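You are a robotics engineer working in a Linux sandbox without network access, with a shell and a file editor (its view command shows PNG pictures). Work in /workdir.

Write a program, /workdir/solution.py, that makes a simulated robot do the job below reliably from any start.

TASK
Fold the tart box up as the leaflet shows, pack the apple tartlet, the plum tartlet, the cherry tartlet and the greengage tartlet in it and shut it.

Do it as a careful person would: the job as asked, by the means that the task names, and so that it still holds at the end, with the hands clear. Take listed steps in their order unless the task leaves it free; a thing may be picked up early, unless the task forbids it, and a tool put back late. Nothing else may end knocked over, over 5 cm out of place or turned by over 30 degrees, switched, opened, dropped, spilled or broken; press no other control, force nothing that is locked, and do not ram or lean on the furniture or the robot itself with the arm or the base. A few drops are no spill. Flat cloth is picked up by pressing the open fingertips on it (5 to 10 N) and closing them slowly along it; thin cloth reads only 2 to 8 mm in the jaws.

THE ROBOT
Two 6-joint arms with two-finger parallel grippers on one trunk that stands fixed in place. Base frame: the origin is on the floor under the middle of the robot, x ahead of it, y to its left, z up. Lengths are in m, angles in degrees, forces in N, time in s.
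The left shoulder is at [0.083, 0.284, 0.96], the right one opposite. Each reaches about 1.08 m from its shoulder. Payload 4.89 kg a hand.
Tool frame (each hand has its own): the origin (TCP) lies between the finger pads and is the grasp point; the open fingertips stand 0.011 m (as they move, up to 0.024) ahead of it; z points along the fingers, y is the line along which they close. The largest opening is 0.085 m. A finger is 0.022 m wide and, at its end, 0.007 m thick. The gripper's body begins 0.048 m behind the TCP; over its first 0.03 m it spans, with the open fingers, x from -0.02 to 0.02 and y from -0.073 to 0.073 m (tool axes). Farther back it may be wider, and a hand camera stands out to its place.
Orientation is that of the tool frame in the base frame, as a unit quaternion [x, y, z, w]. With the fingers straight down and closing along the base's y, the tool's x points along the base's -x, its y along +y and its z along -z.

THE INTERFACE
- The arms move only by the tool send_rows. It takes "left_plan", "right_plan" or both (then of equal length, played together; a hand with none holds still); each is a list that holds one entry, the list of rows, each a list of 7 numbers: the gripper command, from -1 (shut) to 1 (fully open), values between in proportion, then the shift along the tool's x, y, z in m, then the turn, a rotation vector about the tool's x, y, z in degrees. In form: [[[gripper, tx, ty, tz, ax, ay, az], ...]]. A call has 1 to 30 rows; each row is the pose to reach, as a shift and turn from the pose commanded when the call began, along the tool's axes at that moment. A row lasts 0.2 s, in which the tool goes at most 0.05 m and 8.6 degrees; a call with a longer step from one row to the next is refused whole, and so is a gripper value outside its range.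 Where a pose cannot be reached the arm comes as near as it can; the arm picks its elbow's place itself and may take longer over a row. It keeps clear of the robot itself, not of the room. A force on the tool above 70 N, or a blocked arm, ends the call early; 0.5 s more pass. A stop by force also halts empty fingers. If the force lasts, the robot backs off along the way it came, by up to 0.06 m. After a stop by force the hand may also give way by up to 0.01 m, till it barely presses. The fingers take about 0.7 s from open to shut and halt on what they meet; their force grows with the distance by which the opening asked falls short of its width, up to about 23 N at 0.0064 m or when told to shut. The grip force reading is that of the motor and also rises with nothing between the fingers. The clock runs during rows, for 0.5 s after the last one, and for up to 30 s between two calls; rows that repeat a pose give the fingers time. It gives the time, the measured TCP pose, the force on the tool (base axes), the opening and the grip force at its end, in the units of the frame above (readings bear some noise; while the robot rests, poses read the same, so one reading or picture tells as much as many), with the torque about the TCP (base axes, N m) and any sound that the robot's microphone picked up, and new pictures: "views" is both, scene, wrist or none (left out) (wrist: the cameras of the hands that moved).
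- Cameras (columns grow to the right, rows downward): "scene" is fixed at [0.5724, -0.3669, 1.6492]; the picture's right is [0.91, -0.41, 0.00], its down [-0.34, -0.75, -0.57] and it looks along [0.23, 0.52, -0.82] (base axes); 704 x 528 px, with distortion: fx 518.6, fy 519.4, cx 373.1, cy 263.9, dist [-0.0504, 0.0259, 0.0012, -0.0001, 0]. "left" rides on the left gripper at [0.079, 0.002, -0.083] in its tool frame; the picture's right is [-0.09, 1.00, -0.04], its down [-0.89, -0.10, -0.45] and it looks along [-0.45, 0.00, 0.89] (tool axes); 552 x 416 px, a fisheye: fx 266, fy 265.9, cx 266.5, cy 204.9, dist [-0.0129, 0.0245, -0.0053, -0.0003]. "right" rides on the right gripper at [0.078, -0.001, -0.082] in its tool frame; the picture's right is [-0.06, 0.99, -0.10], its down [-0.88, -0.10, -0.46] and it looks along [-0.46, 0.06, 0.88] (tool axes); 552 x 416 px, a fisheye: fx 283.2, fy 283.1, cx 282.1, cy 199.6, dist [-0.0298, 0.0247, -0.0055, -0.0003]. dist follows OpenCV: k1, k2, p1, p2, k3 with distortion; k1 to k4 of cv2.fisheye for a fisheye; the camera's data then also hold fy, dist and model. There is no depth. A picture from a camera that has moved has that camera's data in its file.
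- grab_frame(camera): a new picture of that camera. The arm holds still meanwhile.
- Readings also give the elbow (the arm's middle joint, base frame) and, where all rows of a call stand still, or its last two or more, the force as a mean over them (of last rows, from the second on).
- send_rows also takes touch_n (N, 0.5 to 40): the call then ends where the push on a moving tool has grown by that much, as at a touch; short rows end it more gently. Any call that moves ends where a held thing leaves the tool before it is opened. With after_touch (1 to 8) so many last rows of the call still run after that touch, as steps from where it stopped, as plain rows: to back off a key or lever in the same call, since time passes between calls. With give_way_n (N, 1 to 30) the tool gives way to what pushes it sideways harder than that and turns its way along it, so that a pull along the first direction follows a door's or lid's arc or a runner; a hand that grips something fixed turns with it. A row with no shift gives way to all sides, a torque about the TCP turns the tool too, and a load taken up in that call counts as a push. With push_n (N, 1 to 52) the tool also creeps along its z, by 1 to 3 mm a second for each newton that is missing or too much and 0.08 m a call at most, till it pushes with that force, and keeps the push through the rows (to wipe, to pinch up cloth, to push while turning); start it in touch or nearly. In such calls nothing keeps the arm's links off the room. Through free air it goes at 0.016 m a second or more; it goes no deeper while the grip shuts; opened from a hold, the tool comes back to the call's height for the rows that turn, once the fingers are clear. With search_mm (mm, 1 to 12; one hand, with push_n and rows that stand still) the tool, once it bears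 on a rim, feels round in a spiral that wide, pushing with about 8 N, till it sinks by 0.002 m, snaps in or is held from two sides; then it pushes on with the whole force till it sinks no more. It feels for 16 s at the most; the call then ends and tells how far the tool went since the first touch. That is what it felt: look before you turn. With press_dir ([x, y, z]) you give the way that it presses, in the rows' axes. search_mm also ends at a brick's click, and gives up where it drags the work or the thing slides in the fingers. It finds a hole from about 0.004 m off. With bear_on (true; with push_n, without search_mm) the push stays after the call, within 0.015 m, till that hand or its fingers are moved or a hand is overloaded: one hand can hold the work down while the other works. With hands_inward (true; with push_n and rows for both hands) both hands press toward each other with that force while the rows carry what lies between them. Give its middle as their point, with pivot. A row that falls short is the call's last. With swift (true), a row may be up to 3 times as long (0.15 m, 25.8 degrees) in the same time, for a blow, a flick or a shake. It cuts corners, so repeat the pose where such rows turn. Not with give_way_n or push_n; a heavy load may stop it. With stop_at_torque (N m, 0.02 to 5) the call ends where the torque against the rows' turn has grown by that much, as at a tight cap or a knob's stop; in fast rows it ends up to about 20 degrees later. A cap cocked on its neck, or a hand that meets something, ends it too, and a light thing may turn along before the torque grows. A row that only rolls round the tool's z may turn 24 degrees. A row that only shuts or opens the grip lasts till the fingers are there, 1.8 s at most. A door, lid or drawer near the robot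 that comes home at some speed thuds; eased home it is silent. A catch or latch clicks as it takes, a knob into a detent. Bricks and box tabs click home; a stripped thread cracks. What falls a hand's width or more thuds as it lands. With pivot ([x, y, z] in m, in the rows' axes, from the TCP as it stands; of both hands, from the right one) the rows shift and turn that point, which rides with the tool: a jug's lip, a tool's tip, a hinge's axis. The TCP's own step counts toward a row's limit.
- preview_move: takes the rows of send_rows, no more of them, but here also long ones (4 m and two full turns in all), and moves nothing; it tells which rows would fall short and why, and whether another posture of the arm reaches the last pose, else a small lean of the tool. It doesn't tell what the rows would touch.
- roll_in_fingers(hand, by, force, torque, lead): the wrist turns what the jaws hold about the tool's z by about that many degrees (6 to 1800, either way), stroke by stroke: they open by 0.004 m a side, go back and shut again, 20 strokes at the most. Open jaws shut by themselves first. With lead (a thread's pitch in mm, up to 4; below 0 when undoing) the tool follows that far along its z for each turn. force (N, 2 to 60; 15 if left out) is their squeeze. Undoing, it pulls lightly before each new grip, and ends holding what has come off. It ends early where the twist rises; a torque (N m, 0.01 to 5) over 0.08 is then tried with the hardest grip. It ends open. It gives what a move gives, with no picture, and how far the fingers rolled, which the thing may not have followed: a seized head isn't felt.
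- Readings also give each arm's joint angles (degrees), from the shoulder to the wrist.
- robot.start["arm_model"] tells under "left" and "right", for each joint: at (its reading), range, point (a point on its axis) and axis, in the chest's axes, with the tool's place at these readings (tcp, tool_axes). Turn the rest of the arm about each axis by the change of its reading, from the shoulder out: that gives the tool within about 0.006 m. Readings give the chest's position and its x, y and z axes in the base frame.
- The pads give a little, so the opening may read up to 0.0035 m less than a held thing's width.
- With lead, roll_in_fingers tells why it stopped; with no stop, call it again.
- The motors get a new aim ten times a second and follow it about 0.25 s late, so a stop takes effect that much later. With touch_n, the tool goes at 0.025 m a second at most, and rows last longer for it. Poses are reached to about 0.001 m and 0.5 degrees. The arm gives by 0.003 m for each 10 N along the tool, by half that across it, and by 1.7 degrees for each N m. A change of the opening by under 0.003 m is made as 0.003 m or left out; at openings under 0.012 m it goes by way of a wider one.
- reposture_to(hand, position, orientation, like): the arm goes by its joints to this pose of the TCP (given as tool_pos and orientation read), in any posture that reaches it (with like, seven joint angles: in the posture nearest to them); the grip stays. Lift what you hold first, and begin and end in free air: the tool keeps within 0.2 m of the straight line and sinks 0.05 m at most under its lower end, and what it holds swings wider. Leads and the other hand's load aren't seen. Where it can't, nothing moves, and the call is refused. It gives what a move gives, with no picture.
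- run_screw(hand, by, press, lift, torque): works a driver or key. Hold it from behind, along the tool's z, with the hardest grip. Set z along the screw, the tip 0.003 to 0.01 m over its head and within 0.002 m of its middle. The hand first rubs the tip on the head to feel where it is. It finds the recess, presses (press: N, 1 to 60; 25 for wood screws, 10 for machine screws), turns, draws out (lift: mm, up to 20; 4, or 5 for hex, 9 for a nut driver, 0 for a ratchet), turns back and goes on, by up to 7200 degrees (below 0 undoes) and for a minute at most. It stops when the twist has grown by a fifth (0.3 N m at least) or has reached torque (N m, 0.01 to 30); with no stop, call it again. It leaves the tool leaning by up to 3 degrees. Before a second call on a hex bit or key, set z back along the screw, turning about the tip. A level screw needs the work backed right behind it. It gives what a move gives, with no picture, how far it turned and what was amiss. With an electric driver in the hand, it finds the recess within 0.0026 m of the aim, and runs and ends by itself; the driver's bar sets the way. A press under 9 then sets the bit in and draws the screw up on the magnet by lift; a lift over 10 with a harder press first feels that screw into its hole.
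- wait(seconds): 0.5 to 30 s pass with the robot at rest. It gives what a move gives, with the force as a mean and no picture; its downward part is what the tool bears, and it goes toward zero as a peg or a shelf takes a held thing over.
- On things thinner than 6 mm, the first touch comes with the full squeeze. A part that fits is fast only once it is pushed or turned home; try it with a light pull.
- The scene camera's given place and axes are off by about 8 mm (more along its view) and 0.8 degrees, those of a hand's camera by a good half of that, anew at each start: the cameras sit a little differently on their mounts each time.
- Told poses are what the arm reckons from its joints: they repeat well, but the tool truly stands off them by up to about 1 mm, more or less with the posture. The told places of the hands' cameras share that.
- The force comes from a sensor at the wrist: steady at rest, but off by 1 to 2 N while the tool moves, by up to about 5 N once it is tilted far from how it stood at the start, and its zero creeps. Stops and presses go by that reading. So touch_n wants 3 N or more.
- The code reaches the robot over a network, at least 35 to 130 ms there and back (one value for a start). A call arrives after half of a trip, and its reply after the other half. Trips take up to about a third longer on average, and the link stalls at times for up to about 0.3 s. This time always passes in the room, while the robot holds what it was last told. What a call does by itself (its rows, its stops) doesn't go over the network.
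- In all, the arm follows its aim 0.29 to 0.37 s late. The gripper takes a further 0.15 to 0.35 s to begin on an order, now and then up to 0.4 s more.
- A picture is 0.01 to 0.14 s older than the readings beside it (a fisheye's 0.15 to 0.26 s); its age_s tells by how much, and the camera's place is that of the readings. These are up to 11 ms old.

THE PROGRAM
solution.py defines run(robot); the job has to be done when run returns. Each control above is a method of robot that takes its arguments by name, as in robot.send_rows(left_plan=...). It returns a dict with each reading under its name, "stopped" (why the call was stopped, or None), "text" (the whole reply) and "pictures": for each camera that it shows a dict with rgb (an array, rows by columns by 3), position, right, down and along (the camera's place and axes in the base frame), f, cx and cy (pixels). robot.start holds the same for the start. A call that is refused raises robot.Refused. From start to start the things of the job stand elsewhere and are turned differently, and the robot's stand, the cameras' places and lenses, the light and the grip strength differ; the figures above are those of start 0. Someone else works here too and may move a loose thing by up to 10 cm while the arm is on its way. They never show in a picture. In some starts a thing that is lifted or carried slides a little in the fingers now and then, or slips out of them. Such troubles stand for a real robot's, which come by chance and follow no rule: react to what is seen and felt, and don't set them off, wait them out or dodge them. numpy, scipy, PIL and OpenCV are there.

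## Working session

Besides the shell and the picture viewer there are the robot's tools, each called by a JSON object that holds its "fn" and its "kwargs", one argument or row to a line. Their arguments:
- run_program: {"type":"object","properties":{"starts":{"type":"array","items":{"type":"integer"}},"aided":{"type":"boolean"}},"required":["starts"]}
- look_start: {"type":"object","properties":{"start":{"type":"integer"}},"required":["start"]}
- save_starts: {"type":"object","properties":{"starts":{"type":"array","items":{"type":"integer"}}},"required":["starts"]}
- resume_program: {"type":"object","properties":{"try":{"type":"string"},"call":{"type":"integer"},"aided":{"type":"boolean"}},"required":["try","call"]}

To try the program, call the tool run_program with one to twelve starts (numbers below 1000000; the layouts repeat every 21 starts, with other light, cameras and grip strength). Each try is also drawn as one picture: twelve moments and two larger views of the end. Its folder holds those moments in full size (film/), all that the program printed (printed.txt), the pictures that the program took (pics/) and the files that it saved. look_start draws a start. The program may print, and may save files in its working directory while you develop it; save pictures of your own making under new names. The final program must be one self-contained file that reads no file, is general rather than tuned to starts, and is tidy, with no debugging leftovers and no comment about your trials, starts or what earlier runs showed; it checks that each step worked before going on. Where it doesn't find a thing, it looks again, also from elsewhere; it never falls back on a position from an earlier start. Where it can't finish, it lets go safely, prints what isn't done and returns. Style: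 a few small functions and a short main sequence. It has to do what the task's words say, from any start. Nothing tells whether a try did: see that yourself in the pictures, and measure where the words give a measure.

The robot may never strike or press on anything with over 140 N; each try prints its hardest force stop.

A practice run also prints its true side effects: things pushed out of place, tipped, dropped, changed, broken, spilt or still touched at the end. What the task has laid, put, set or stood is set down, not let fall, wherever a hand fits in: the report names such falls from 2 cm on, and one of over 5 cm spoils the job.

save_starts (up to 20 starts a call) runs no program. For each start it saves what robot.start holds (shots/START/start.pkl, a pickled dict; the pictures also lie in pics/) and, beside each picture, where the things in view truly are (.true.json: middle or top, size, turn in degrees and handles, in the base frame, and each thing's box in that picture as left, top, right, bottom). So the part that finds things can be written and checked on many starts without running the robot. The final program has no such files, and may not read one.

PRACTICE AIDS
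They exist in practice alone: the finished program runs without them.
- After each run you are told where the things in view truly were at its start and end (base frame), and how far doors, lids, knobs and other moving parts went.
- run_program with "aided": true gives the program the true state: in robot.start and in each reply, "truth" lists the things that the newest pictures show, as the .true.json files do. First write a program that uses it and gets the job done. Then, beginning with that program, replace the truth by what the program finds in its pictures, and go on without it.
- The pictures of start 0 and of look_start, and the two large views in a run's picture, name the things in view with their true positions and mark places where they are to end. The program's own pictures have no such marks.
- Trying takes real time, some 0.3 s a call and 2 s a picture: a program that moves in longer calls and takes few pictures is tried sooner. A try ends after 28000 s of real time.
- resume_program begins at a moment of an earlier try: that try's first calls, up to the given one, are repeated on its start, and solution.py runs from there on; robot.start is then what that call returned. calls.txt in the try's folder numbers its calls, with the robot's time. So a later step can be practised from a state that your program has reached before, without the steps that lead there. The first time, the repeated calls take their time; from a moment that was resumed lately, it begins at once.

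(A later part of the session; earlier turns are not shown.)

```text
start 135: the program ran to its end; ended at 858 s after 302 calls; force stops 0; side effects: none; picture: runs/107_start135/film.png
truly, at the start (base frame, m): tart box middle [0.763, 0.236, 0.732], turned -26.0 degrees; apple tartlet middle [0.897, -0.068, 0.753], turned 58.0 degrees; tart box inside top [0.764, 0.237, 0.734], turned -26.0 degrees; plum tartlet middle [0.822, -0.16, 0.753], turned 54.0 degrees; cherry tartlet middle [0.864, -0.229, 0.753], turned -172.0 degrees; greengage tartlet middle [0.938, -0.139, 0.753], turned -103.0 degrees; tart box left side middle [0.669, 0.281, 0.732], turned to -0.0 degrees (shut 90.0, open 0.0); tart box front wall middle [0.716, 0.137, 0.732], turned to -0.0 degrees (shut 90.0, open 0.0); tart box back wall middle [0.811, 0.335, 0.732], turned to -0.0 degrees (shut 90.0, open 0.0); tart box left front ear middle [0.621, 0.182, 0.732], turned to -0.0 degrees (shut 90.0, open 0.0); tart box left back ear middle [0.716, 0.379, 0.732], turned to 0.0 degrees (shut 90.0, open 0.0); tart box wall top middle [0.703, 0.111, 0.732], turned to -0.0 degrees (shut 90.0, open 0.0); tart box right side middle [0.858, 0.19, 0.732], turned to -0.0 degrees (shut 90.0, open 0.0); tart box inner wall middle [0.691, 0.085, 0.732], turned to 0.0 degrees (shut 90.0, open 0.0); tart box right front ear middle [0.81, 0.091, 0.732], turned to -0.0 degrees (shut 90.0, open 0.0); tart box right back ear middle [0.905, 0.289, 0.732], turned to 0.0 degrees (shut 90.0, open 0.0)
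truly, at the end (base frame, m): tart box middle [0.754, 0.102, 0.732], turned 2.0 degrees; apple tartlet middle [0.783, 0.137, 0.744], turned -15.0 degrees; tart box inside top [0.754, 0.103, 0.734], turned 2.0 degrees; greengage tartlet middle [0.786, 0.074, 0.744], turned 123.0 degrees; tart box lid middle [0.753, 0.107, 0.78], turned to 92.9 degrees (shut 90.0, open 0.0); tart box wall top middle [0.757, 0.021, 0.783], turned to 92.5 degrees (shut 90.0, open 0.0); tart box inner wall middle [0.756, 0.025, 0.758], turned to 86.7 degrees (shut 90.0, open 0.0); tart box lid flap middle [0.756, 0.028, 0.756], turned to 87.1 degrees (shut 90.0, open 0.0); tart box right lid wing middle [0.829, 0.108, 0.76], turned to 88.2 degrees (shut 90.0, open 0.0); tart box front wall middle [0.757, 0.017, 0.758], turned to 89.5 degrees (shut 90.0, open 0.0); tart box right side middle [0.833, 0.105, 0.758], turned to 89.6 degrees (shut 90.0, open 0.0); tart box left front ear middle [0.707, 0.019, 0.758], turned to 89.6 degrees (shut 90.0, open 0.0); tart box left lid wing middle [0.679, 0.102, 0.76], turned to 88.5 degrees (shut 90.0, open 0.0); tart box left side middle [0.674, 0.099, 0.758], turned to 89.5 degrees (shut 90.0, open 0.0); tart box back wall middle [0.75, 0.186, 0.758], turned to 89.5 degrees (shut 90.0, open 0.0); tart box right back ear middle [0.801, 0.184, 0.758], turned to 89.6 degrees (shut 90.0, open 0.0)
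truly, parts that move: tart box left side turns from 90 (shut) to 0 (open) degrees: -0 at the start, -0.1 to 149.6 on the way, 89.5 at the end; tart box front wall turns from 90 (shut) to 0 (open) degrees: -0 at the start, -0 to 90.6 on the way, 89.5 at the end; tart box back wall turns from 90 (shut) to 0 (open) degrees: -0 at the start, -0.3 to 90.5 on the way, 89.5 at the end; tart box left front ear turns from 90 (shut) to 0 (open) degrees: -0 at the start, -39.7 to 145.9 on the way, 89.6 at the end; tart box left back ear turns from 90 (shut) to 0 (open) degrees: 0 at the start, -39.7 to 147.6 on the way, 89.6 at the end; tart box wall top turns from 90 (shut) to 0 (open) degrees: -0 at the start, -0 to 93.9 on the way, 92.5 at the end; tart box right side turns from 90 (shut) to 0 (open) degrees: -0 at the start, -0 to 145.8 on the way, 89.6 at the end; tart box inner wall turns from 90 (shut) to 0 (open) degrees: 0 at the start, 0 to 131.7 on the way, 86.7 at the end
The box is folded, packed and shut.

start 136: the program ran to its end; ended at 1033 s after 395 calls; force stops 0; side effects: tart box hangs over the edge; picture: runs/107_start136/film.png
truly, at the start (base frame, m): tart box middle [0.746, 0.252, 0.741], turned 16.0 degrees; apple tartlet middle [0.808, -0.144, 0.761], turned 160.0 degrees; tart box inside top [0.746, 0.254, 0.742], turned 16.0 degrees; plum tartlet middle [0.889, -0.107, 0.761], turned -162.0 degrees; cherry tartlet middle [0.763, -0.068, 0.761], turned -20.0 degrees; greengage tartlet middle [0.831, -0.019, 0.761], turned 21.0 degrees; tart box left back ear middle [0.615, 0.328, 0.741], turned to 0.0 degrees (shut 90.0, open 0.0); tart box left lid wing middle [0.595, 0.435, 0.741], turned to 0.0 degrees (shut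 90.0, open 0.0); tart box back wall middle [0.715, 0.357, 0.741], turned to -0.0 degrees (shut 90.0, open 0.0); tart box lid middle [0.686, 0.458, 0.741], turned to -0.0 degrees (shut 90.0, open 0.0); tart box left side middle [0.646, 0.223, 0.741], turned to 0.0 degrees (shut 90.0, open 0.0); tart box lid flap middle [0.658, 0.554, 0.741], turned to 0.0 degrees (shut 90.0, open 0.0); tart box right lid wing middle [0.776, 0.487, 0.741], turned to 0.0 degrees (shut 90.0, open 0.0); tart box right back ear middle [0.816, 0.386, 0.741], turned to 0.0 degrees (shut 90.0, open 0.0); tart box right side middle [0.847, 0.281, 0.741], turned to -0.0 degrees (shut 90.0, open 0.0); tart box left front ear middle [0.676, 0.117, 0.741], turned to -0.0 degrees (shut 90.0, open 0.0)
truly, at the end (base frame, m): tart box middle [0.668, 0.166, 0.741], turned 1.0 degrees; apple tartlet middle [0.71, 0.018, 0.749], turned -161.0 degrees; tart box inside top [0.668, 0.168, 0.742], turned 1.0 degrees; plum tartlet middle [0.889, -0.107, 0.761], turned -162.0 degrees; cherry tartlet middle [0.639, 0.199, 0.752], turned -64.0 degrees; greengage tartlet middle [0.831, -0.019, 0.761], turned 21.0 degrees; tart box wall top middle [0.669, 0.085, 0.792], turned to 92.6 degrees (shut 90.0, open 0.0); tart box front wall middle [0.669, 0.082, 0.766], turned to 89.5 degrees (shut 90.0, open 0.0); tart box inner wall middle [0.669, 0.089, 0.766], turned to 86.6 degrees (shut 90.0, open 0.0); tart box lid flap middle [0.664, 0.42, 0.877], turned to 67.8 degrees (shut 90.0, open 0.0); tart box right side middle [0.747, 0.167, 0.766], turned to 89.7 degrees (shut 90.0, open 0.0); pastry board middle [0.824, -0.065, 0.745], turned 33.0 degrees; tart box left side middle [0.589, 0.165, 0.766], turned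 to 89.7 degrees (shut 90.0, open 0.0); tart box right back ear middle [0.717, 0.249, 0.766], turned to 85.9 degrees (shut 90.0, open 0.0); tart box lid middle [0.665, 0.359, 0.813], turned to -0.2 degrees (shut 90.0, open 0.0); tart box right lid wing middle [0.74, 0.352, 0.831], turned to 88.1 degrees (shut 90.0, open 0.0)
truly, parts that move: tart box left back ear turns from 90 (shut) to 0 (open) degrees: 0 at the start, -34.4 to 146 on the way, 85.2 at the end; tart box left lid wing turns from 90 (shut) to 0 (open) degrees: 0 at the start, -1.8 to 152.5 on the way, 89.4 at the end; tart box back wall turns from 90 (shut) to 0 (open) degrees: -0 at the start, -0.2 to 90.5 on the way, 33.6 at the end; tart box lid turns from 90 (shut) to 0 (open) degrees: -0 at the start, -0.5 to 1.6 on the way, -0.2 at the end; tart box left side turns from 90 (shut) to 0 (open) degrees: 0 at the start, -1 to 148.3 on the way, 89.7 at the end; tart box lid flap turns from 90 (shut) to 0 (open) degrees: 0 at the start, 0 to 117.5 on the way, 67.8 at the end; tart box right lid wing turns from 90 (shut) to 0 (open) degrees: 0 at the start, 0 to 150.4 on the way, 88.1 at the end; tart box right back ear turns from 90 (shut) to 0 (open) degrees: 0 at the start, -27.9 to 148.3 on the way, 85.9 at the end
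Stopped: the tartlets could not all be set in the box. Not done: pack the tartlets, shut the lid.

start 137: the program ran to its end; ended at 1043 s after 358 calls; force stops 0; side effects: none; picture: runs/107_start137/film.png
truly, at the start (base frame, m): tart box middle [0.791, 0.231, 0.734], turned 173.0 degrees; apple tartlet middle [0.946, -0.165, 0.755], turned -161.0 degrees; tart box inside top [0.791, 0.229, 0.736], turned 173.0 degrees; plum tartlet middle [1.063, -0.243, 0.755], turned 142.0 degrees; cherry tartlet middle [1.013, -0.141, 0.755], turned -121.0 degrees; greengage tartlet middle [1.0, -0.286, 0.755], turned 115.0 degrees; tart box right side middle [0.687, 0.243, 0.734], turned to -0.0 degrees (shut 90.0, open 0.0); tart box right front ear middle [0.7, 0.352, 0.734], turned to -0.0 degrees (shut 90.0, open 0.0); tart box right back ear middle [0.674, 0.134, 0.734], turned to 0.0 degrees (shut 90.0, open 0.0); tart box lid flap middle [0.754, -0.081, 0.734], turned to 0.0 degrees (shut 90.0, open 0.0); tart box front wall middle [0.804, 0.34, 0.734], turned to -0.0 degrees (shut 90.0, open 0.0); tart box back wall middle [0.778, 0.122, 0.734], turned to -0.0 degrees (shut 90.0, open 0.0); tart box wall top middle [0.807, 0.368, 0.734], turned to -0.0 degrees (shut 90.0, open 0.0); tart box inner wall middle [0.811, 0.397, 0.734], turned to 0.0 degrees (shut 90.0, open 0.0); tart box right lid wing middle [0.672, 0.026, 0.734], turned to 0.0 degrees (shut 90.0, open 0.0); tart box left side middle [0.895, 0.218, 0.734], turned to -0.0 degrees (shut 90.0, open 0.0)
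truly, at the end (base frame, m): tart box middle [0.743, 0.082, 0.734], turned 1.0 degrees; apple tartlet middle [0.712, 0.117, 0.745], turned -87.0 degrees; tart box inside top [0.742, 0.084, 0.736], turned 1.0 degrees; greengage tartlet middle [0.712, 0.052, 0.745], turned 20.0 degrees; tart box lid middle [0.742, 0.089, 0.782], turned to 94.7 degrees (shut 90.0, open 0.0); tart box wall top middle [0.744, 0.001, 0.785], turned to 92.6 degrees (shut 90.0, open 0.0); tart box inner wall middle [0.744, 0.005, 0.76], turned to 86.6 degrees (shut 90.0, open 0.0); tart box right lid wing middle [0.818, 0.088, 0.762], turned to 88.0 degrees (shut 90.0, open 0.0); tart box lid flap middle [0.744, 0.01, 0.758], turned to 85.0 degrees (shut 90.0, open 0.0); tart box front wall middle [0.744, -0.002, 0.76], turned to 89.5 degrees (shut 90.0, open 0.0); tart box right side middle [0.822, 0.083, 0.76], turned to 89.7 degrees (shut 90.0, open 0.0); tart box left front ear middle [0.694, 0.0, 0.76], turned to 89.6 degrees (shut 90.0, open 0.0); tart box left lid wing middle [0.668, 0.086, 0.762], turned to 89.0 degrees (shut 90.0, open 0.0); tart box left side middle [0.663, 0.081, 0.76], turned to 89.7 degrees (shut 90.0, open 0.0); tart box right back ear middle [0.792, 0.164, 0.76], turned to 89.5 degrees (shut 90.0, open 0.0); tart box back wall middle [0.741, 0.167, 0.76], turned to 87.7 degrees (shut 90.0, open 0.0)
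truly, parts that move: tart box right side turns from 90 (shut) to 0 (open) degrees: -0 at the start, -0 to 145.4 on the way, 89.7 at the end; tart box right front ear turns from 90 (shut) to 0 (open) degrees: -0 at the start, -25.6 to 144 on the way, 89.6 at the end; tart box right back ear turns from 90 (shut) to 0 (open) degrees: 0 at the start, -25.5 to 148.4 on the way, 89.5 at the end; tart box lid flap turns from 90 (shut) to 0 (open) degrees: 0 at the start, 0 to 118 on the way, 85 at the end; tart box front wall turns from 90 (shut) to 0 (open) degrees: -0 at the start, -0 to 90.5 on the way, 89.5 at the end; tart box back wall turns from 90 (shut) to 0 (open) degrees: -0 at the start, -2.6 to 90.5 on the way, 87.7 at the end; tart box wall top turns from 90 (shut) to 0 (open) degrees: -0 at the start, -0 to 94 on the way, 92.6 at the end; tart box inner wall turns from 90 (shut) to 0 (open) degrees: 0 at the start, 0 to 130.1 on the way, 86.6 at the end
The box is folded, packed and shut.

start 138: the program ran to its end; ended at 1055 s after 415 calls; force stops 0; side effects: none; picture: runs/107_start138/film.png
truly, at the start (base frame, m): tart box middle [0.726, 0.116, 0.741], turned -9.0 degrees; apple tartlet middle [1.059, -0.214, 0.762], turned 102.0 degrees; tart box inside top [0.726, 0.118, 0.742], turned -9.0 degrees; plum tartlet middle [1.018, -0.125, 0.762], turned -13.0 degrees; cherry tartlet middle [0.977, -0.26, 0.762], turned 120.0 degrees; greengage tartlet middle [0.927, -0.164, 0.762], turned 102.0 degrees; tart box left back ear middle [0.64, 0.241, 0.741], turned to 0.0 degrees (shut 90.0, open 0.0); tart box left side middle [0.623, 0.133, 0.741], turned to -0.0 degrees (shut 90.0, open 0.0); tart box back wall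 middle [0.743, 0.225, 0.741], turned to -0.0 degrees (shut 90.0, open 0.0); tart box left lid wing middle [0.667, 0.346, 0.741], turned to 0.0 degrees (shut 90.0, open 0.0); tart box left front ear middle [0.606, 0.024, 0.741], turned to -0.0 degrees (shut 90.0, open 0.0); tart box lid middle [0.76, 0.328, 0.741], turned to 0.0 degrees (shut 90.0, open 0.0); tart box front wall middle [0.709, 0.008, 0.741], turned to -0.0 degrees (shut 90.0, open 0.0); tart box right back ear middle [0.846, 0.208, 0.741], turned to 0.0 degrees (shut 90.0, open 0.0); tart box right side middle [0.829, 0.1, 0.741], turned to -0.0 degrees (shut 90.0, open 0.0); tart box wall top middle [0.704, -0.021, 0.741], turned to -0.0 degrees (shut 90.0, open 0.0)
truly, at the end (base frame, m): tart box middle [0.746, 0.075, 0.741], turned -6.0 degrees; tart box inside top [0.746, 0.076, 0.742], turned -6.0 degrees; tart box lid middle [0.747, 0.08, 0.789], turned to 93.0 degrees (shut 90.0, open 0.0); tart box wall top middle [0.738, -0.006, 0.792], turned to 92.5 degrees (shut 90.0, open 0.0); tart box inner wall middle [0.738, -0.002, 0.767], turned to 86.7 degrees (shut 90.0, open 0.0); tart box lid flap middle [0.739, 0.002, 0.764], turned to 87.1 degrees (shut 90.0, open 0.0); tart box right lid wing middle [0.821, 0.07, 0.769], turned to 88.0 degrees (shut 90.0, open 0.0); tart box front wall middle [0.738, -0.009, 0.767], turned to 89.5 degrees (shut 90.0, open 0.0); tart box right side middle [0.825, 0.067, 0.767], turned to 89.6 degrees (shut 90.0, open 0.0); tart box left front ear middle [0.688, -0.001, 0.767], turned to 89.6 degrees (shut 90.0, open 0.0); tart box left lid wing middle [0.672, 0.085, 0.769], turned to 88.9 degrees (shut 90.0, open 0.0); tart box left side middle [0.667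, 0.083, 0.767], turned to 89.7 degrees (shut 90.0, open 0.0); tart box back wall middle [0.754, 0.159, 0.767], turned to 89.4 degrees (shut 90.0, open 0.0); tart box right back ear middle [0.804, 0.15, 0.767], turned to 89.6 degrees (shut 90.0, open 0.0); tart box left back ear middle [0.704, 0.16, 0.767], turned to 89.6 degrees (shut 90.0, open 0.0); pastry board middle [1.002, -0.19, 0.746], turned -65.0 degrees
truly, parts that move: tart box left back ear turns from 90 (shut) to 0 (open) degrees: 0 at the start, -42.9 to 148.5 on the way, 89.6 at the end; tart box left side turns from 90 (shut) to 0 (open) degrees: -0 at the start, -0 to 150.4 on the way, 89.7 at the end; tart box back wall turns from 90 (shut) to 0 (open) degrees: -0 at the start, -0.1 to 90.5 on the way, 89.4 at the end; tart box left lid wing turns from 90 (shut) to 0 (open) degrees: 0 at the start, 0 to 151.4 on the way, 88.9 at the end; tart box left front ear turns from 90 (shut) to 0 (open) degrees: -0 at the start, -42.9 to 146 on the way, 89.6 at the end; tart box lid turns from 90 (shut) to 0 (open) degrees: 0 at the start, -0.4 to 93 on the way, 93 at the end; tart box front wall turns from 90 (shut) to 0 (open) degrees: -0 at the start, -0 to 90.6 on the way, 89.5 at the end; tart box right back ear turns from 90 (shut) to 0 (open) degrees: 0 at the start, -25.4 to 147.7 on the way, 89.6 at the end
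The box is folded, packed and shut.

start 139: the program ran to its end; ended at 930 s after 328 calls; force stops 0; side effects: none; picture: runs/107_start139/film.png
truly, at the start (base frame, m): tart box middle [0.809, 0.498, 0.74], turned -176.0 degrees; apple tartlet middle [0.815, -0.041, 0.76], turned 76.0 degrees; tart box inside top [0.809, 0.497, 0.741], turned -176.0 degrees; plum tartlet middle [0.925, -0.091, 0.76], turned 19.0 degrees; cherry tartlet middle [0.875, 0.004, 0.76], turned -30.0 degrees; greengage tartlet middle [0.963, -0.029, 0.76], turned 10.0 degrees; tart box right back ear middle [0.712, 0.382, 0.74], turned to 0.0 degrees (shut 90.0, open 0.0); tart box right side middle [0.705, 0.491, 0.74], turned to -0.0 degrees (shut 90.0, open 0.0); tart box right lid wing middle [0.73, 0.275, 0.74], turned to 0.0 degrees (shut 90.0, open 0.0); pastry board middle [0.903, -0.032, 0.744], turned 66.0 degrees; tart box back wall middle [0.817, 0.389, 0.74], turned to -0.0 degrees (shut 90.0, open 0.0); tart box right front ear middle [0.697, 0.601, 0.74], turned to -0.0 degrees (shut 90.0, open 0.0); tart box lid middle [0.824, 0.285, 0.74], turned to 0.0 degrees (shut 90.0, open 0.0); tart box lid flap middle [0.831, 0.185, 0.74], turned to 0.0 degrees (shut 90.0, open 0.0); tart box front wall middle [0.802, 0.608, 0.74], turned to -0.0 degrees (shut 90.0, open 0.0); tart box wall top middle [0.8, 0.637, 0.74], turned to -0.0 degrees (shut 90.0, open 0.0)
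truly, at the end (base frame, m): tart box middle [0.678, 0.183, 0.74], turned 5.0 degrees; tart box inside top [0.678, 0.184, 0.741], turned 5.0 degrees; plum tartlet middle [0.708, 0.22, 0.752], turned -23.0 degrees; cherry tartlet middle [0.65, 0.151, 0.752], turned 93.0 degrees; tart box lid middle [0.678, 0.187, 0.787], turned to 92.1 degrees (shut 90.0, open 0.0); tart box wall top middle [0.685, 0.102, 0.79], turned to 92.2 degrees (shut 90.0, open 0.0); tart box inner wall middle [0.684, 0.106, 0.765], turned to 87.0 degrees (shut 90.0, open 0.0); tart box right lid wing middle [0.753, 0.191, 0.767], turned to 88.0 degrees (shut 90.0, open 0.0); tart box lid flap middle [0.684, 0.109, 0.763], turned to 88.3 degrees (shut 90.0, open 0.0); tart box front wall middle [0.685, 0.099, 0.765], turned to 89.4 degrees (shut 90.0, open 0.0); tart box right side middle [0.757, 0.189, 0.765], turned to 89.5 degrees (shut 90.0, open 0.0); tart box left front ear middle [0.635, 0.098, 0.765], turned to 89.6 degrees (shut 90.0, open 0.0); tart box left lid wing middle [0.604, 0.179, 0.767], turned to 89.6 degrees (shut 90.0, open 0.0); tart box left side middle [0.599, 0.176, 0.765], turned to 89.5 degrees (shut 90.0, open 0.0); tart box back wall middle [0.672, 0.266, 0.765], turned to 90.4 degrees (shut 90.0, open 0.0); tart box right back ear middle [0.722, 0.267, 0.765], turned to 89.9 degrees (shut 90.0, open 0.0)
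truly, parts that move: tart box right back ear turns from 90 (shut) to 0 (open) degrees: 0 at the start, -27.4 to 147 on the way, 89.9 at the end; tart box right side turns from 90 (shut) to 0 (open) degrees: -0 at the start, -0 to 146.1 on the way, 89.5 at the end; tart box right lid wing turns from 90 (shut) to 0 (open) degrees: 0 at the start, 0 to 149.4 on the way, 88 at the end; tart box back wall turns from 90 (shut) to 0 (open) degrees: -0 at the start, -0.4 to 90.5 on the way, 90.4 at the end; tart box right front ear turns from 90 (shut) to 0 (open) degrees: -0 at the start, -27.4 to 144.9 on the way, 89.6 at the end; tart box lid turns from 90 (shut) to 0 (open) degrees: 0 at the start, -0.5 to 92.1 on the way, 92.1 at the end; tart box lid flap turns from 90 (shut) to 0 (open) degrees: 0 at the start, 0 to 117.1 on the way, 88.3 at the end; tart box front wall turns from 90 (shut) to 0 (open) degrees: -0 at the start, -0.4 to 90.6 on the way, 89.4 at the end
The box is folded, packed and shut.

start 140: the program ran to its end; ended at 844 s after 296 calls; force stops 0; side effects: none; picture: runs/107_start140/film.png
truly, at the start (base frame, m): tart box middle [0.768, 0.201, 0.734], turned -34.0 degrees; apple tartlet middle [0.653, -0.445, 0.755], turned -121.0 degrees; tart box inside top [0.769, 0.203, 0.736], turned -34.0 degrees; plum tartlet middle [0.707, -0.376, 0.755], turned -127.0 degrees; cherry tartlet middle [0.777, -0.382, 0.755], turned -75.0 degrees; greengage tartlet middle [0.772, -0.489, 0.755], turned -157.0 degrees; tart box left front ear middle [0.62, 0.17, 0.734], turned to -0.0 degrees (shut 90.0, open 0.0); tart box inner wall middle [0.674, 0.064, 0.734], turned to 0.0 degrees (shut 90.0, open 0.0); pastry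 board middle [0.738, -0.417, 0.739], turned -107.0 degrees; tart box wall top middle [0.69, 0.087, 0.734], turned to -0.0 degrees (shut 90.0, open 0.0); tart box front wall middle [0.706, 0.111, 0.734], turned to -0.0 degrees (shut 90.0, open 0.0); tart box left side middle [0.682, 0.261, 0.734], turned to -0.0 degrees (shut 90.0, open 0.0); tart box right front ear middle [0.792, 0.052, 0.734], turned to -0.0 degrees (shut 90.0, open 0.0); tart box left back ear middle [0.744, 0.351, 0.734], turned to 0.0 degrees (shut 90.0, open 0.0); tart box right side middle [0.855, 0.142, 0.734], turned to -0.0 degrees (shut 90.0, open 0.0); tart box back wall middle [0.83, 0.292, 0.734], turned to -0.0 degrees (shut 90.0, open 0.0)
truly, at the end (base frame, m): tart box middle [0.712, 0.006, 0.734], turned -5.0 degrees; tart box inside top [0.712, 0.008, 0.736], turned -5.0 degrees; tart box lid middle [0.712, 0.011, 0.782], turned to 92.1 degrees (shut 90.0, open 0.0); tart box wall top middle [0.704, -0.075, 0.785], turned to 90.9 degrees (shut 90.0, open 0.0); tart box inner wall middle [0.704, -0.071, 0.76], turned to 88.3 degrees (shut 90.0, open 0.0); tart box right lid wing middle [0.786, 0.001, 0.762], turned to 88.5 degrees (shut 90.0, open 0.0); tart box lid flap middle [0.705, -0.068, 0.758], turned to 88.1 degrees (shut 90.0, open 0.0); tart box front wall middle [0.704, -0.078, 0.76], turned to 89.4 degrees (shut 90.0, open 0.0); tart box right side middle [0.79, -0.001, 0.76], turned to 89.5 degrees (shut 90.0, open 0.0); tart box left front ear middle [0.654, -0.07, 0.76], turned to 89.6 degrees (shut 90.0, open 0.0); tart box left lid wing middle [0.637, 0.015, 0.762], turned to 88.6 degrees (shut 90.0, open 0.0); tart box left side middle [0.633, 0.013, 0.76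], turned to 89.5 degrees (shut 90.0, open 0.0); tart box right back ear middle [0.769, 0.082, 0.76], turned to 89.8 degrees (shut 90.0, open 0.0); tart box back wall middle [0.719, 0.09, 0.76], turned to 90.3 degrees (shut 90.0, open 0.0); tart box left back ear middle [0.668, 0.091, 0.76], turned to 89.8 degrees (shut 90.0, open 0.0); leaflet middle [1.149, 0.07, 0.866], turned -84.0 degrees
truly, parts that move: tart box left front ear turns from 90 (shut) to 0 (open) degrees: -0 at the start, -41.8 to 146.2 on the way, 89.6 at the end; tart box inner wall turns from 90 (shut) to 0 (open) degrees: 0 at the start, 0 to 128.7 on the way, 88.3 at the end; tart box wall top turns from 90 (shut) to 0 (open) degrees: -0 at the start, -0 to 91.7 on the way, 90.9 at the end; tart box front wall turns from 90 (shut) to 0 (open) degrees: -0 at the start, -0 to 90.6 on the way, 89.4 at the end; tart box left side turns from 90 (shut) to 0 (open) degrees: -0 at the start, -0 to 150.1 on the way, 89.5 at the end; tart box right front ear turns from 90 (shut) to 0 (open) degrees: -0 at the start, -27.9 to 146.6 on the way, 89.6 at the end; tart box left back ear turns from 90 (shut) to 0 (open) degrees: 0 at the start, -41.7 to 147.5 on the way, 89.8 at the end; tart box right side turns from 90 (shut) to 0 (open) degrees: -0 at the start, -0 to 146.7 on the way, 89.5 at the end
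The box is folded, packed and shut.

start 141: the program ran to its end; ended at 870 s after 351 calls; force stops 0; side effects: none; picture: runs/107_start141/film.png
truly, at the start (base frame, m): tart box middle [0.755, 0.265, 0.749], turned -18.0 degrees; apple tartlet middle [0.757, -0.187, 0.77], turned 18.0 degrees; tart box inside top [0.755, 0.266, 0.751], turned -18.0 degrees; plum tartlet middle [0.839, -0.228, 0.77], turned 91.0 degrees; cherry tartlet middle [0.809, -0.107, 0.77], turned 94.0 degrees; greengage tartlet middle [0.888, -0.121, 0.77], turned -79.0 degrees; tart box left front ear middle [0.621, 0.193, 0.749], turned to -0.0 degrees (shut 90.0, open 0.0); tart box left side middle [0.655, 0.297, 0.749], turned to -0.0 degrees (shut 90.0, open 0.0); tart box front wall middle [0.72, 0.161, 0.749], turned to -0.0 degrees (shut 90.0, open 0.0); tart box wall top middle [0.712, 0.133, 0.749], turned to -0.0 degrees (shut 90.0, open 0.0); tart box inner wall middle [0.703, 0.106, 0.749], turned to 0.0 degrees (shut 90.0, open 0.0); tart box left back ear middle [0.689, 0.401, 0.749], turned to 0.0 degrees (shut 90.0, open 0.0); tart box back wall middle [0.789, 0.369, 0.749], turned to -0.0 degrees (shut 90.0, open 0.0); tart box right front ear middle [0.82, 0.128, 0.749], turned to -0.0 degrees (shut 90.0, open 0.0); tart box right side middle [0.854, 0.232, 0.749], turned to -0.0 degrees (shut 90.0, open 0.0); pastry board middle [0.823, -0.157, 0.754], turned 146.0 degrees
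truly, at the end (base frame, m): tart box middle [0.721, 0.145, 0.749], turned 6.0 degrees; tart box lid middle [0.721, 0.152, 0.8], turned to 92.4 degrees (shut 90.0, open 0.0); tart box wall top middle [0.73, 0.065, 0.8], turned to 91.2 degrees (shut 90.0, open 0.0); tart box lid flap middle [0.729, 0.073, 0.779], turned to 87.2 degrees (shut 90.0, open 0.0); tart box right lid wing middle [0.795, 0.157, 0.78], turned to 89.2 degrees (shut 90.0, open 0.0); tart box inner wall middle [0.729, 0.068, 0.775], turned to 88.0 degrees (shut 90.0, open 0.0); tart box front wall middle [0.73, 0.061, 0.775], turned to 89.4 degrees (shut 90.0, open 0.0); tart box right side middle [0.8, 0.153, 0.775], turned to 89.6 degrees (shut 90.0, open 0.0); tart box left lid wing middle [0.647, 0.141, 0.78], turned to 88.8 degrees (shut 90.0, open 0.0); tart box left front ear middle [0.68, 0.06, 0.775], turned to 89.6 degrees (shut 90.0, open 0.0); tart box left side middle [0.643, 0.137, 0.775], turned to 89.6 degrees (shut 90.0, open 0.0); tart box right back ear middle [0.763, 0.231, 0.775], turned to 89.4 degrees (shut 90.0, open 0.0); tart box back wall middle [0.713, 0.23, 0.775], turned to 87.5 degrees (shut 90.0, open 0.0); tart box left back ear middle [0.663, 0.22, 0.775], turned to 89.4 degrees (shut 90.0, open 0.0); pastry board middle [0.823, -0.157, 0.754], turned 146.0 degrees
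truly, parts that move: tart box left front ear turns from 90 (shut) to 0 (open) degrees: -0 at the start, -40.2 to 142.2 on the way, 89.6 at the end; tart box left side turns from 90 (shut) to 0 (open) degrees: -0 at the start, -0 to 149.7 on the way, 89.6 at the end; tart box front wall turns from 90 (shut) to 0 (open) degrees: -0 at the start, -0 to 90.6 on the way, 89.4 at the end; tart box wall top turns from 90 (shut) to 0 (open) degrees: -0 at the start, -0 to 92.7 on the way, 91.2 at the end; tart box inner wall turns from 90 (shut) to 0 (open) degrees: 0 at the start, 0 to 131.4 on the way, 88 at the end; tart box left back ear turns from 90 (shut) to 0 (open) degrees: 0 at the start, -40.1 to 147.9 on the way, 89.4 at the end; tart box back wall turns from 90 (shut) to 0 (open) degrees: -0 at the start, -0.1 to 90.5 on the way, 87.5 at the end; tart box right front ear turns from 90 (shut) to 0 (open) degrees: -0 at the start, -27.9 to 144.5 on the way, 89.6 at the end
The box is folded, packed and shut.

start 142: the program ran to its end; ended at 964 s after 354 calls; force stops 0; side effects: none; picture: runs/107_start142/film.png
truly, at the start (base frame, m): tart box middle [0.772, 0.359, 0.739], turned 46.0 degrees; apple tartlet middle [0.942, -0.089, 0.759], turned 175.0 degrees; tart box inside top [0.771, 0.36, 0.741], turned 46.0 degrees; plum tartlet middle [1.015, -0.03, 0.759], turned 84.0 degrees; cherry tartlet middle [0.952, 0.048, 0.759], turned 83.0 degrees; greengage tartlet middle [0.892, -0.023, 0.759], turned 96.0 degrees; tart box left back ear middle [0.621, 0.359, 0.739], turned to 0.0 degrees (shut 90.0, open 0.0); tart box left lid wing middle [0.55, 0.442, 0.739], turned to 0.0 degrees (shut 90.0, open 0.0); tart box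 back wall middle [0.693, 0.435, 0.739], turned to -0.0 degrees (shut 90.0, open 0.0); tart box lid middle [0.617, 0.507, 0.739], turned to -0.0 degrees (shut 90.0, open 0.0); tart box left side middle [0.699, 0.283, 0.739], turned to 0.0 degrees (shut 90.0, open 0.0); tart box lid flap middle [0.545, 0.577, 0.739], turned to 0.0 degrees (shut 90.0, open 0.0); tart box right lid wing middle [0.68, 0.578, 0.739], turned to 0.0 degrees (shut 90.0, open 0.0); tart box right back ear middle [0.766, 0.51, 0.739], turned to 0.0 degrees (shut 90.0, open 0.0); tart box left front ear middle [0.779, 0.207, 0.739], turned to -0.0 degrees (shut 90.0, open 0.0); tart box right side middle [0.844, 0.434, 0.739], turned to -0.0 degrees (shut 90.0, open 0.0)
truly, at the end (base frame, m): tart box middle [0.736, 0.143, 0.739], turned 5.0 degrees; tart box inside top [0.736, 0.144, 0.741], turned 5.0 degrees; plum tartlet middle [0.768, 0.118, 0.751], turned 13.0 degrees; cherry tartlet middle [0.763, 0.179, 0.751], turned 90.0 degrees; tart box lid middle [0.735, 0.149, 0.787], turned to 94.1 degrees (shut 90.0, open 0.0); tart box wall top middle [0.743, 0.062, 0.79], turned to 92.1 degrees (shut 90.0, open 0.0); tart box inner wall middle [0.742, 0.066, 0.765], turned to 87.1 degrees (shut 90.0, open 0.0); tart box right lid wing middle [0.81, 0.153, 0.767], turned to 89.2 degrees (shut 90.0, open 0.0); tart box lid flap middle [0.742, 0.07, 0.763], turned to 85.8 degrees (shut 90.0, open 0.0); tart box front wall middle [0.743, 0.059, 0.765], turned to 89.5 degrees (shut 90.0, open 0.0); tart box right side middle [0.815, 0.149, 0.765], turned to 89.6 degrees (shut 90.0, open 0.0); tart box left front ear middle [0.693, 0.058, 0.765], turned to 89.6 degrees (shut 90.0, open 0.0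); tart box left lid wing middle [0.661, 0.14, 0.767], turned to 89.5 degrees (shut 90.0, open 0.0); tart box left side middle [0.657, 0.136, 0.765], turned to 89.6 degrees (shut 90.0, open 0.0); tart box right back ear middle [0.779, 0.228, 0.765], turned to 89.5 degrees (shut 90.0, open 0.0); tart box back wall middle [0.729, 0.227, 0.765], turned to 88.3 degrees (shut 90.0, open 0.0)
truly, parts that move: tart box left back ear turns from 90 (shut) to 0 (open) degrees: 0 at the start, -43.7 to 146.2 on the way, 89.5 at the end; tart box left lid wing turns from 90 (shut) to 0 (open) degrees: 0 at the start, -0.6 to 152.9 on the way, 89.5 at the end; tart box back wall turns from 90 (shut) to 0 (open) degrees: -0 at the start, -0.1 to 90.5 on the way, 88.3 at the end; tart box lid turns from 90 (shut) to 0 (open) degrees: -0 at the start, -0.5 to 94.1 on the way, 94.1 at the end; tart box left side turns from 90 (shut) to 0 (open) degrees: 0 at the start, -0.3 to 150.6 on the way, 89.6 at the end; tart box lid flap turns from 90 (shut) to 0 (open) degrees: 0 at the start, 0 to 117.2 on the way, 85.8 at the end; tart box right lid wing turns from 90 (shut) to 0 (open) degrees: 0 at the start, 0 to 152.4 on the way, 89.2 at the end; tart box right back ear turns from 90 (shut) to 0 (open) degrees: 0 at the start, -27.5 to 148 on the way, 89.5 at the end
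The box is folded, packed and shut.

start 144: the program ran to its end; ended at 873 s after 330 calls; force stops 0; side effects: none; picture: runs/107_start144/film.png
truly, at the start (base frame, m): tart box middle [0.752, 0.286, 0.748], turned 42.0 degrees; apple tartlet middle [0.822, 0.003, 0.768], turned -9.0 degrees; tart box inside top [0.75, 0.287, 0.749], turned 42.0 degrees; plum tartlet middle [0.804, -0.1, 0.768], turned 17.0 degrees; cherry tartlet middle [0.872, -0.044, 0.768], turned 166.0 degrees; greengage tartlet middle [0.735, -0.055, 0.768], turned 50.0 degrees; tart box lid middle [0.608, 0.445, 0.748], turned to -0.0 degrees (shut 90.0, open 0.0); tart box back wall middle [0.678, 0.367, 0.748], turned to -0.0 degrees (shut 90.0, open 0.0); tart box left lid wing middle [0.536, 0.384, 0.748], turned to 0.0 degrees (shut 90.0, open 0.0); tart box right lid wing middle [0.676, 0.51, 0.748], turned to 0.0 degrees (shut 90.0, open 0.0); tart box left back ear middle [0.601, 0.297, 0.748], turned to 0.0 degrees (shut 90.0, open 0.0); tart box right back ear middle [0.756, 0.437, 0.748], turned to 0.0 degrees (shut 90.0, open 0.0); tart box lid flap middle [0.542, 0.519, 0.748], turned to 0.0 degrees (shut 90.0, open 0.0); tart box left side middle [0.674, 0.216, 0.748], turned to -0.0 degrees (shut 90.0, open 0.0); tart box right side middle [0.829, 0.356, 0.748], turned to -0.0 degrees (shut 90.0, open 0.0); pastry board middle [0.822, -0.057, 0.752], turned 128.0 degrees
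truly, at the end (base frame, m): tart box middle [0.701, 0.177, 0.748], turned 6.0 degrees; apple tartlet middle [0.729, 0.216, 0.76], turned -114.0 degrees; tart box inside top [0.701, 0.179, 0.749], turned 6.0 degrees; cherry tartlet middle [0.736, 0.151, 0.76], turned 1.0 degrees; tart box lid middle [0.701, 0.184, 0.795], turned to 94.6 degrees (shut 90.0, open 0.0); tart box wall top middle [0.71, 0.096, 0.798], turned to 93.2 degrees (shut 90.0, open 0.0); tart box inner wall middle [0.71, 0.1, 0.773], turned to 86.0 degrees (shut 90.0, open 0.0); tart box right lid wing middle [0.776, 0.19, 0.775], turned to 88.0 degrees (shut 90.0, open 0.0); tart box lid flap middle [0.709, 0.105, 0.771], turned to 85.2 degrees (shut 90.0, open 0.0); tart box front wall middle [0.711, 0.093, 0.773], turned to 89.5 degrees (shut 90.0, open 0.0); tart box right side middle [0.78, 0.186, 0.773], turned to 89.7 degrees (shut 90.0, open 0.0); tart box left front ear middle [0.661, 0.091, 0.773], turned to 89.6 degrees (shut 90.0, open 0.0); tart box left lid wing middle [0.626, 0.173, 0.775], turned to 88.4 degrees (shut 90.0, open 0.0); tart box left side middle [0.623, 0.168, 0.773], turned to 89.6 degrees (shut 90.0, open 0.0); tart box right back ear middle [0.743, 0.263, 0.773], turned to 89.5 degrees (shut 90.0, open 0.0); tart box back wall middle [0.692, 0.261, 0.773], turned to 87.8 degrees (shut 90.0, open 0.0)
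truly, parts that move: tart box lid turns from 90 (shut) to 0 (open) degrees: -0 at the start, -0.4 to 94.6 on the way, 94.6 at the end; tart box back wall turns from 90 (shut) to 0 (open) degrees: -0 at the start, -0.3 to 90.5 on the way, 87.8 at the end; tart box left lid wing turns from 90 (shut) to 0 (open) degrees: 0 at the start, -0.2 to 150.7 on the way, 88.4 at the end; tart box right lid wing turns from 90 (shut) to 0 (open) degrees: 0 at the start, 0 to 148.8 on the way, 88 at the end; tart box left back ear turns from 90 (shut) to 0 (open) degrees: 0 at the start, -37 to 145.6 on the way, 89.5 at the end; tart box right back ear turns from 90 (shut) to 0 (open) degrees: 0 at the start, -27.1 to 147.7 on the way, 89.5 at the end; tart box lid flap turns from 90 (shut) to 0 (open) degrees: 0 at the start, 0 to 117.6 on the way, 85.2 at the end; tart box left side turns from 90 (shut) to 0 (open) degrees: -0 at the start, -0.2 to 148.9 on the way, 89.6 at the end
The box is folded, packed and shut.
```

```bash
cd /workdir; ls runs/107_start136/pics | grep png | tr '\n' ' '; python - <<'E'
import glob,cv2,numpy as np
f=sorted(glob.glob('runs/107_start136/pics/*_right.png'))
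f=[p for p in f if int(p.split('/')[-1][:3])>255][:16]
T=[]
for p in f:
    im=cv2.resize(cv2.imread(p),(414,312),interpolation=cv2.INTER_AREA); cv2.putText(im,p.split('/')[-1][:3],(3,16),0,.6,(0,0,255),2); T.append(im)
cv2.imwrite('/tmp/a.png',np.vstack([np.hstack(T[i:i+4]) for i in range(0,16,4)]))
E
sed -n 195,290p runs/107_start136/calls.txt | tr '\n' ';'
```

```text
000_left.png 000_right.png 000_scene.png 001_left.png 002_left.png 003_right.png 005_right.png 013_left.png 022_left.png 030_left.png 038_left.png 039_left.png 041_right.png 042_right.png 049_left.png 079_left.png 094_left.png 097_left.png 116_right.png 117_right.png 168_right.png 176_right.png 198_left.png 250_right.png 251_right.png 252_right.png 281_right.png 283_right.png 284_right.png 315_right.png 316_right.png 317_right.png 324_right.png 325_right.png 326_right.png 332_right.png 333_right.png 334_right.png 341_right.png 342_right.png 343_right.png 349_right.png 350_right.png 352_right.png 358_right.png 359_right.png 360_right.png 366_right.png 368_right.png 369_right.png 375_right.png 376_right.png 377_right.png 383_right.png 385_right.png 386_right.png 392_right.png 393_right.png 394_right.png 400_right.png 402_right.png 403_right.png 409_right.png 410_right.png 411_right.png 417_right.png 418_right.png 420_right.png 426_right.png 427_right.png 428_right.png 195 536.5 s send_rows;196 542.1 s wait;197 544.2 s send_rows;198 545.7 s send_rows;199 547.2 s send_rows;200 550.8 s send_rows;201 554.1 s send_rows;202 555.4 s send_rows;203 556.7 s send_rows;204 558.0 s send_rows;205 559.4 s send_rows;206 560.7 s send_rows;207 562.0 s send_rows;208 563.1 s send_rows;209 567.0 s send_rows;210 571.6 s send_rows;211 578.4 s send_rows;212 580.0 s send_rows;213 582.3 s send_rows;214 584.0 s send_rows;215 585.1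 s wait;216 586.1 s wait;217 587.2 s wait;218 588.3 s wait;219 589.8 s send_rows;220 590.9 s wait;221 592.0 s wait;222 593.0 s wait;223 594.1 s wait;224 595.4 s wait;225 596.5 s wait;226 602.8 s send_rows;227 607.9 s send_rows;228 609.0 s wait;229 610.1 s wait;230 611.1 s wait;231 612.2 s wait;232 613.3 s wait;233 614.4 s wait;234 615.5 s wait;235 617.6 s send_rows;236 619.1 s send_rows;237 620.6 s send_rows;238 621.7 s send_rows;239 627.1 s send_rows;240 631.7 s send_rows;241 638.6 s send_rows;242 640.3 s send_rows;243 642.6 s send_rows;244 644.3 s send_rows;245 645.4 s wait;246 646.5 s wait;247 647.6 s wait;248 648.6 s wait;249 649.7 s wait;250 650.4 s send_rows;251 652.0 s send_rows;252 653.0 s wait;253 654.1 s wait;254 655.2 s wait;255 656.2 s wait;256 657.3 s wait;257 658.4 s wait;258 659.5 s wait;259 665.6 s send_rows;260 670.7 s send_rows;261 671.8 s wait;262 672.9 s wait;263 673.9 s wait;264 675.0 s wait;265 676.1 s wait;266 677.2 s wait;267 678.2 s wait;268 679.8 s send_rows;269 681.3 s send_rows;270 682.4 s send_rows;271 685.1 s send_rows;272 689.7 s send_rows;273 696.7 s send_rows;274 698.4 s send_rows;275 700.6 s send_rows;276 702.2 s send_rows;277 703.7 s send_rows;278 704.8 s send_rows;279 708.9 s send_rows;280 713.5 s send_rows;281 720.3 s send_rows;282 722.1 s send_rows;283 724.2 s send_rows;284 725.8 s send_rows;285 727.3 s send_rows;286 728.4 s send_rows;287 732.5 s send_rows;288 737.2 s send_rows;289 744.6 s send_rows;290 746.2 s send_rows;
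```

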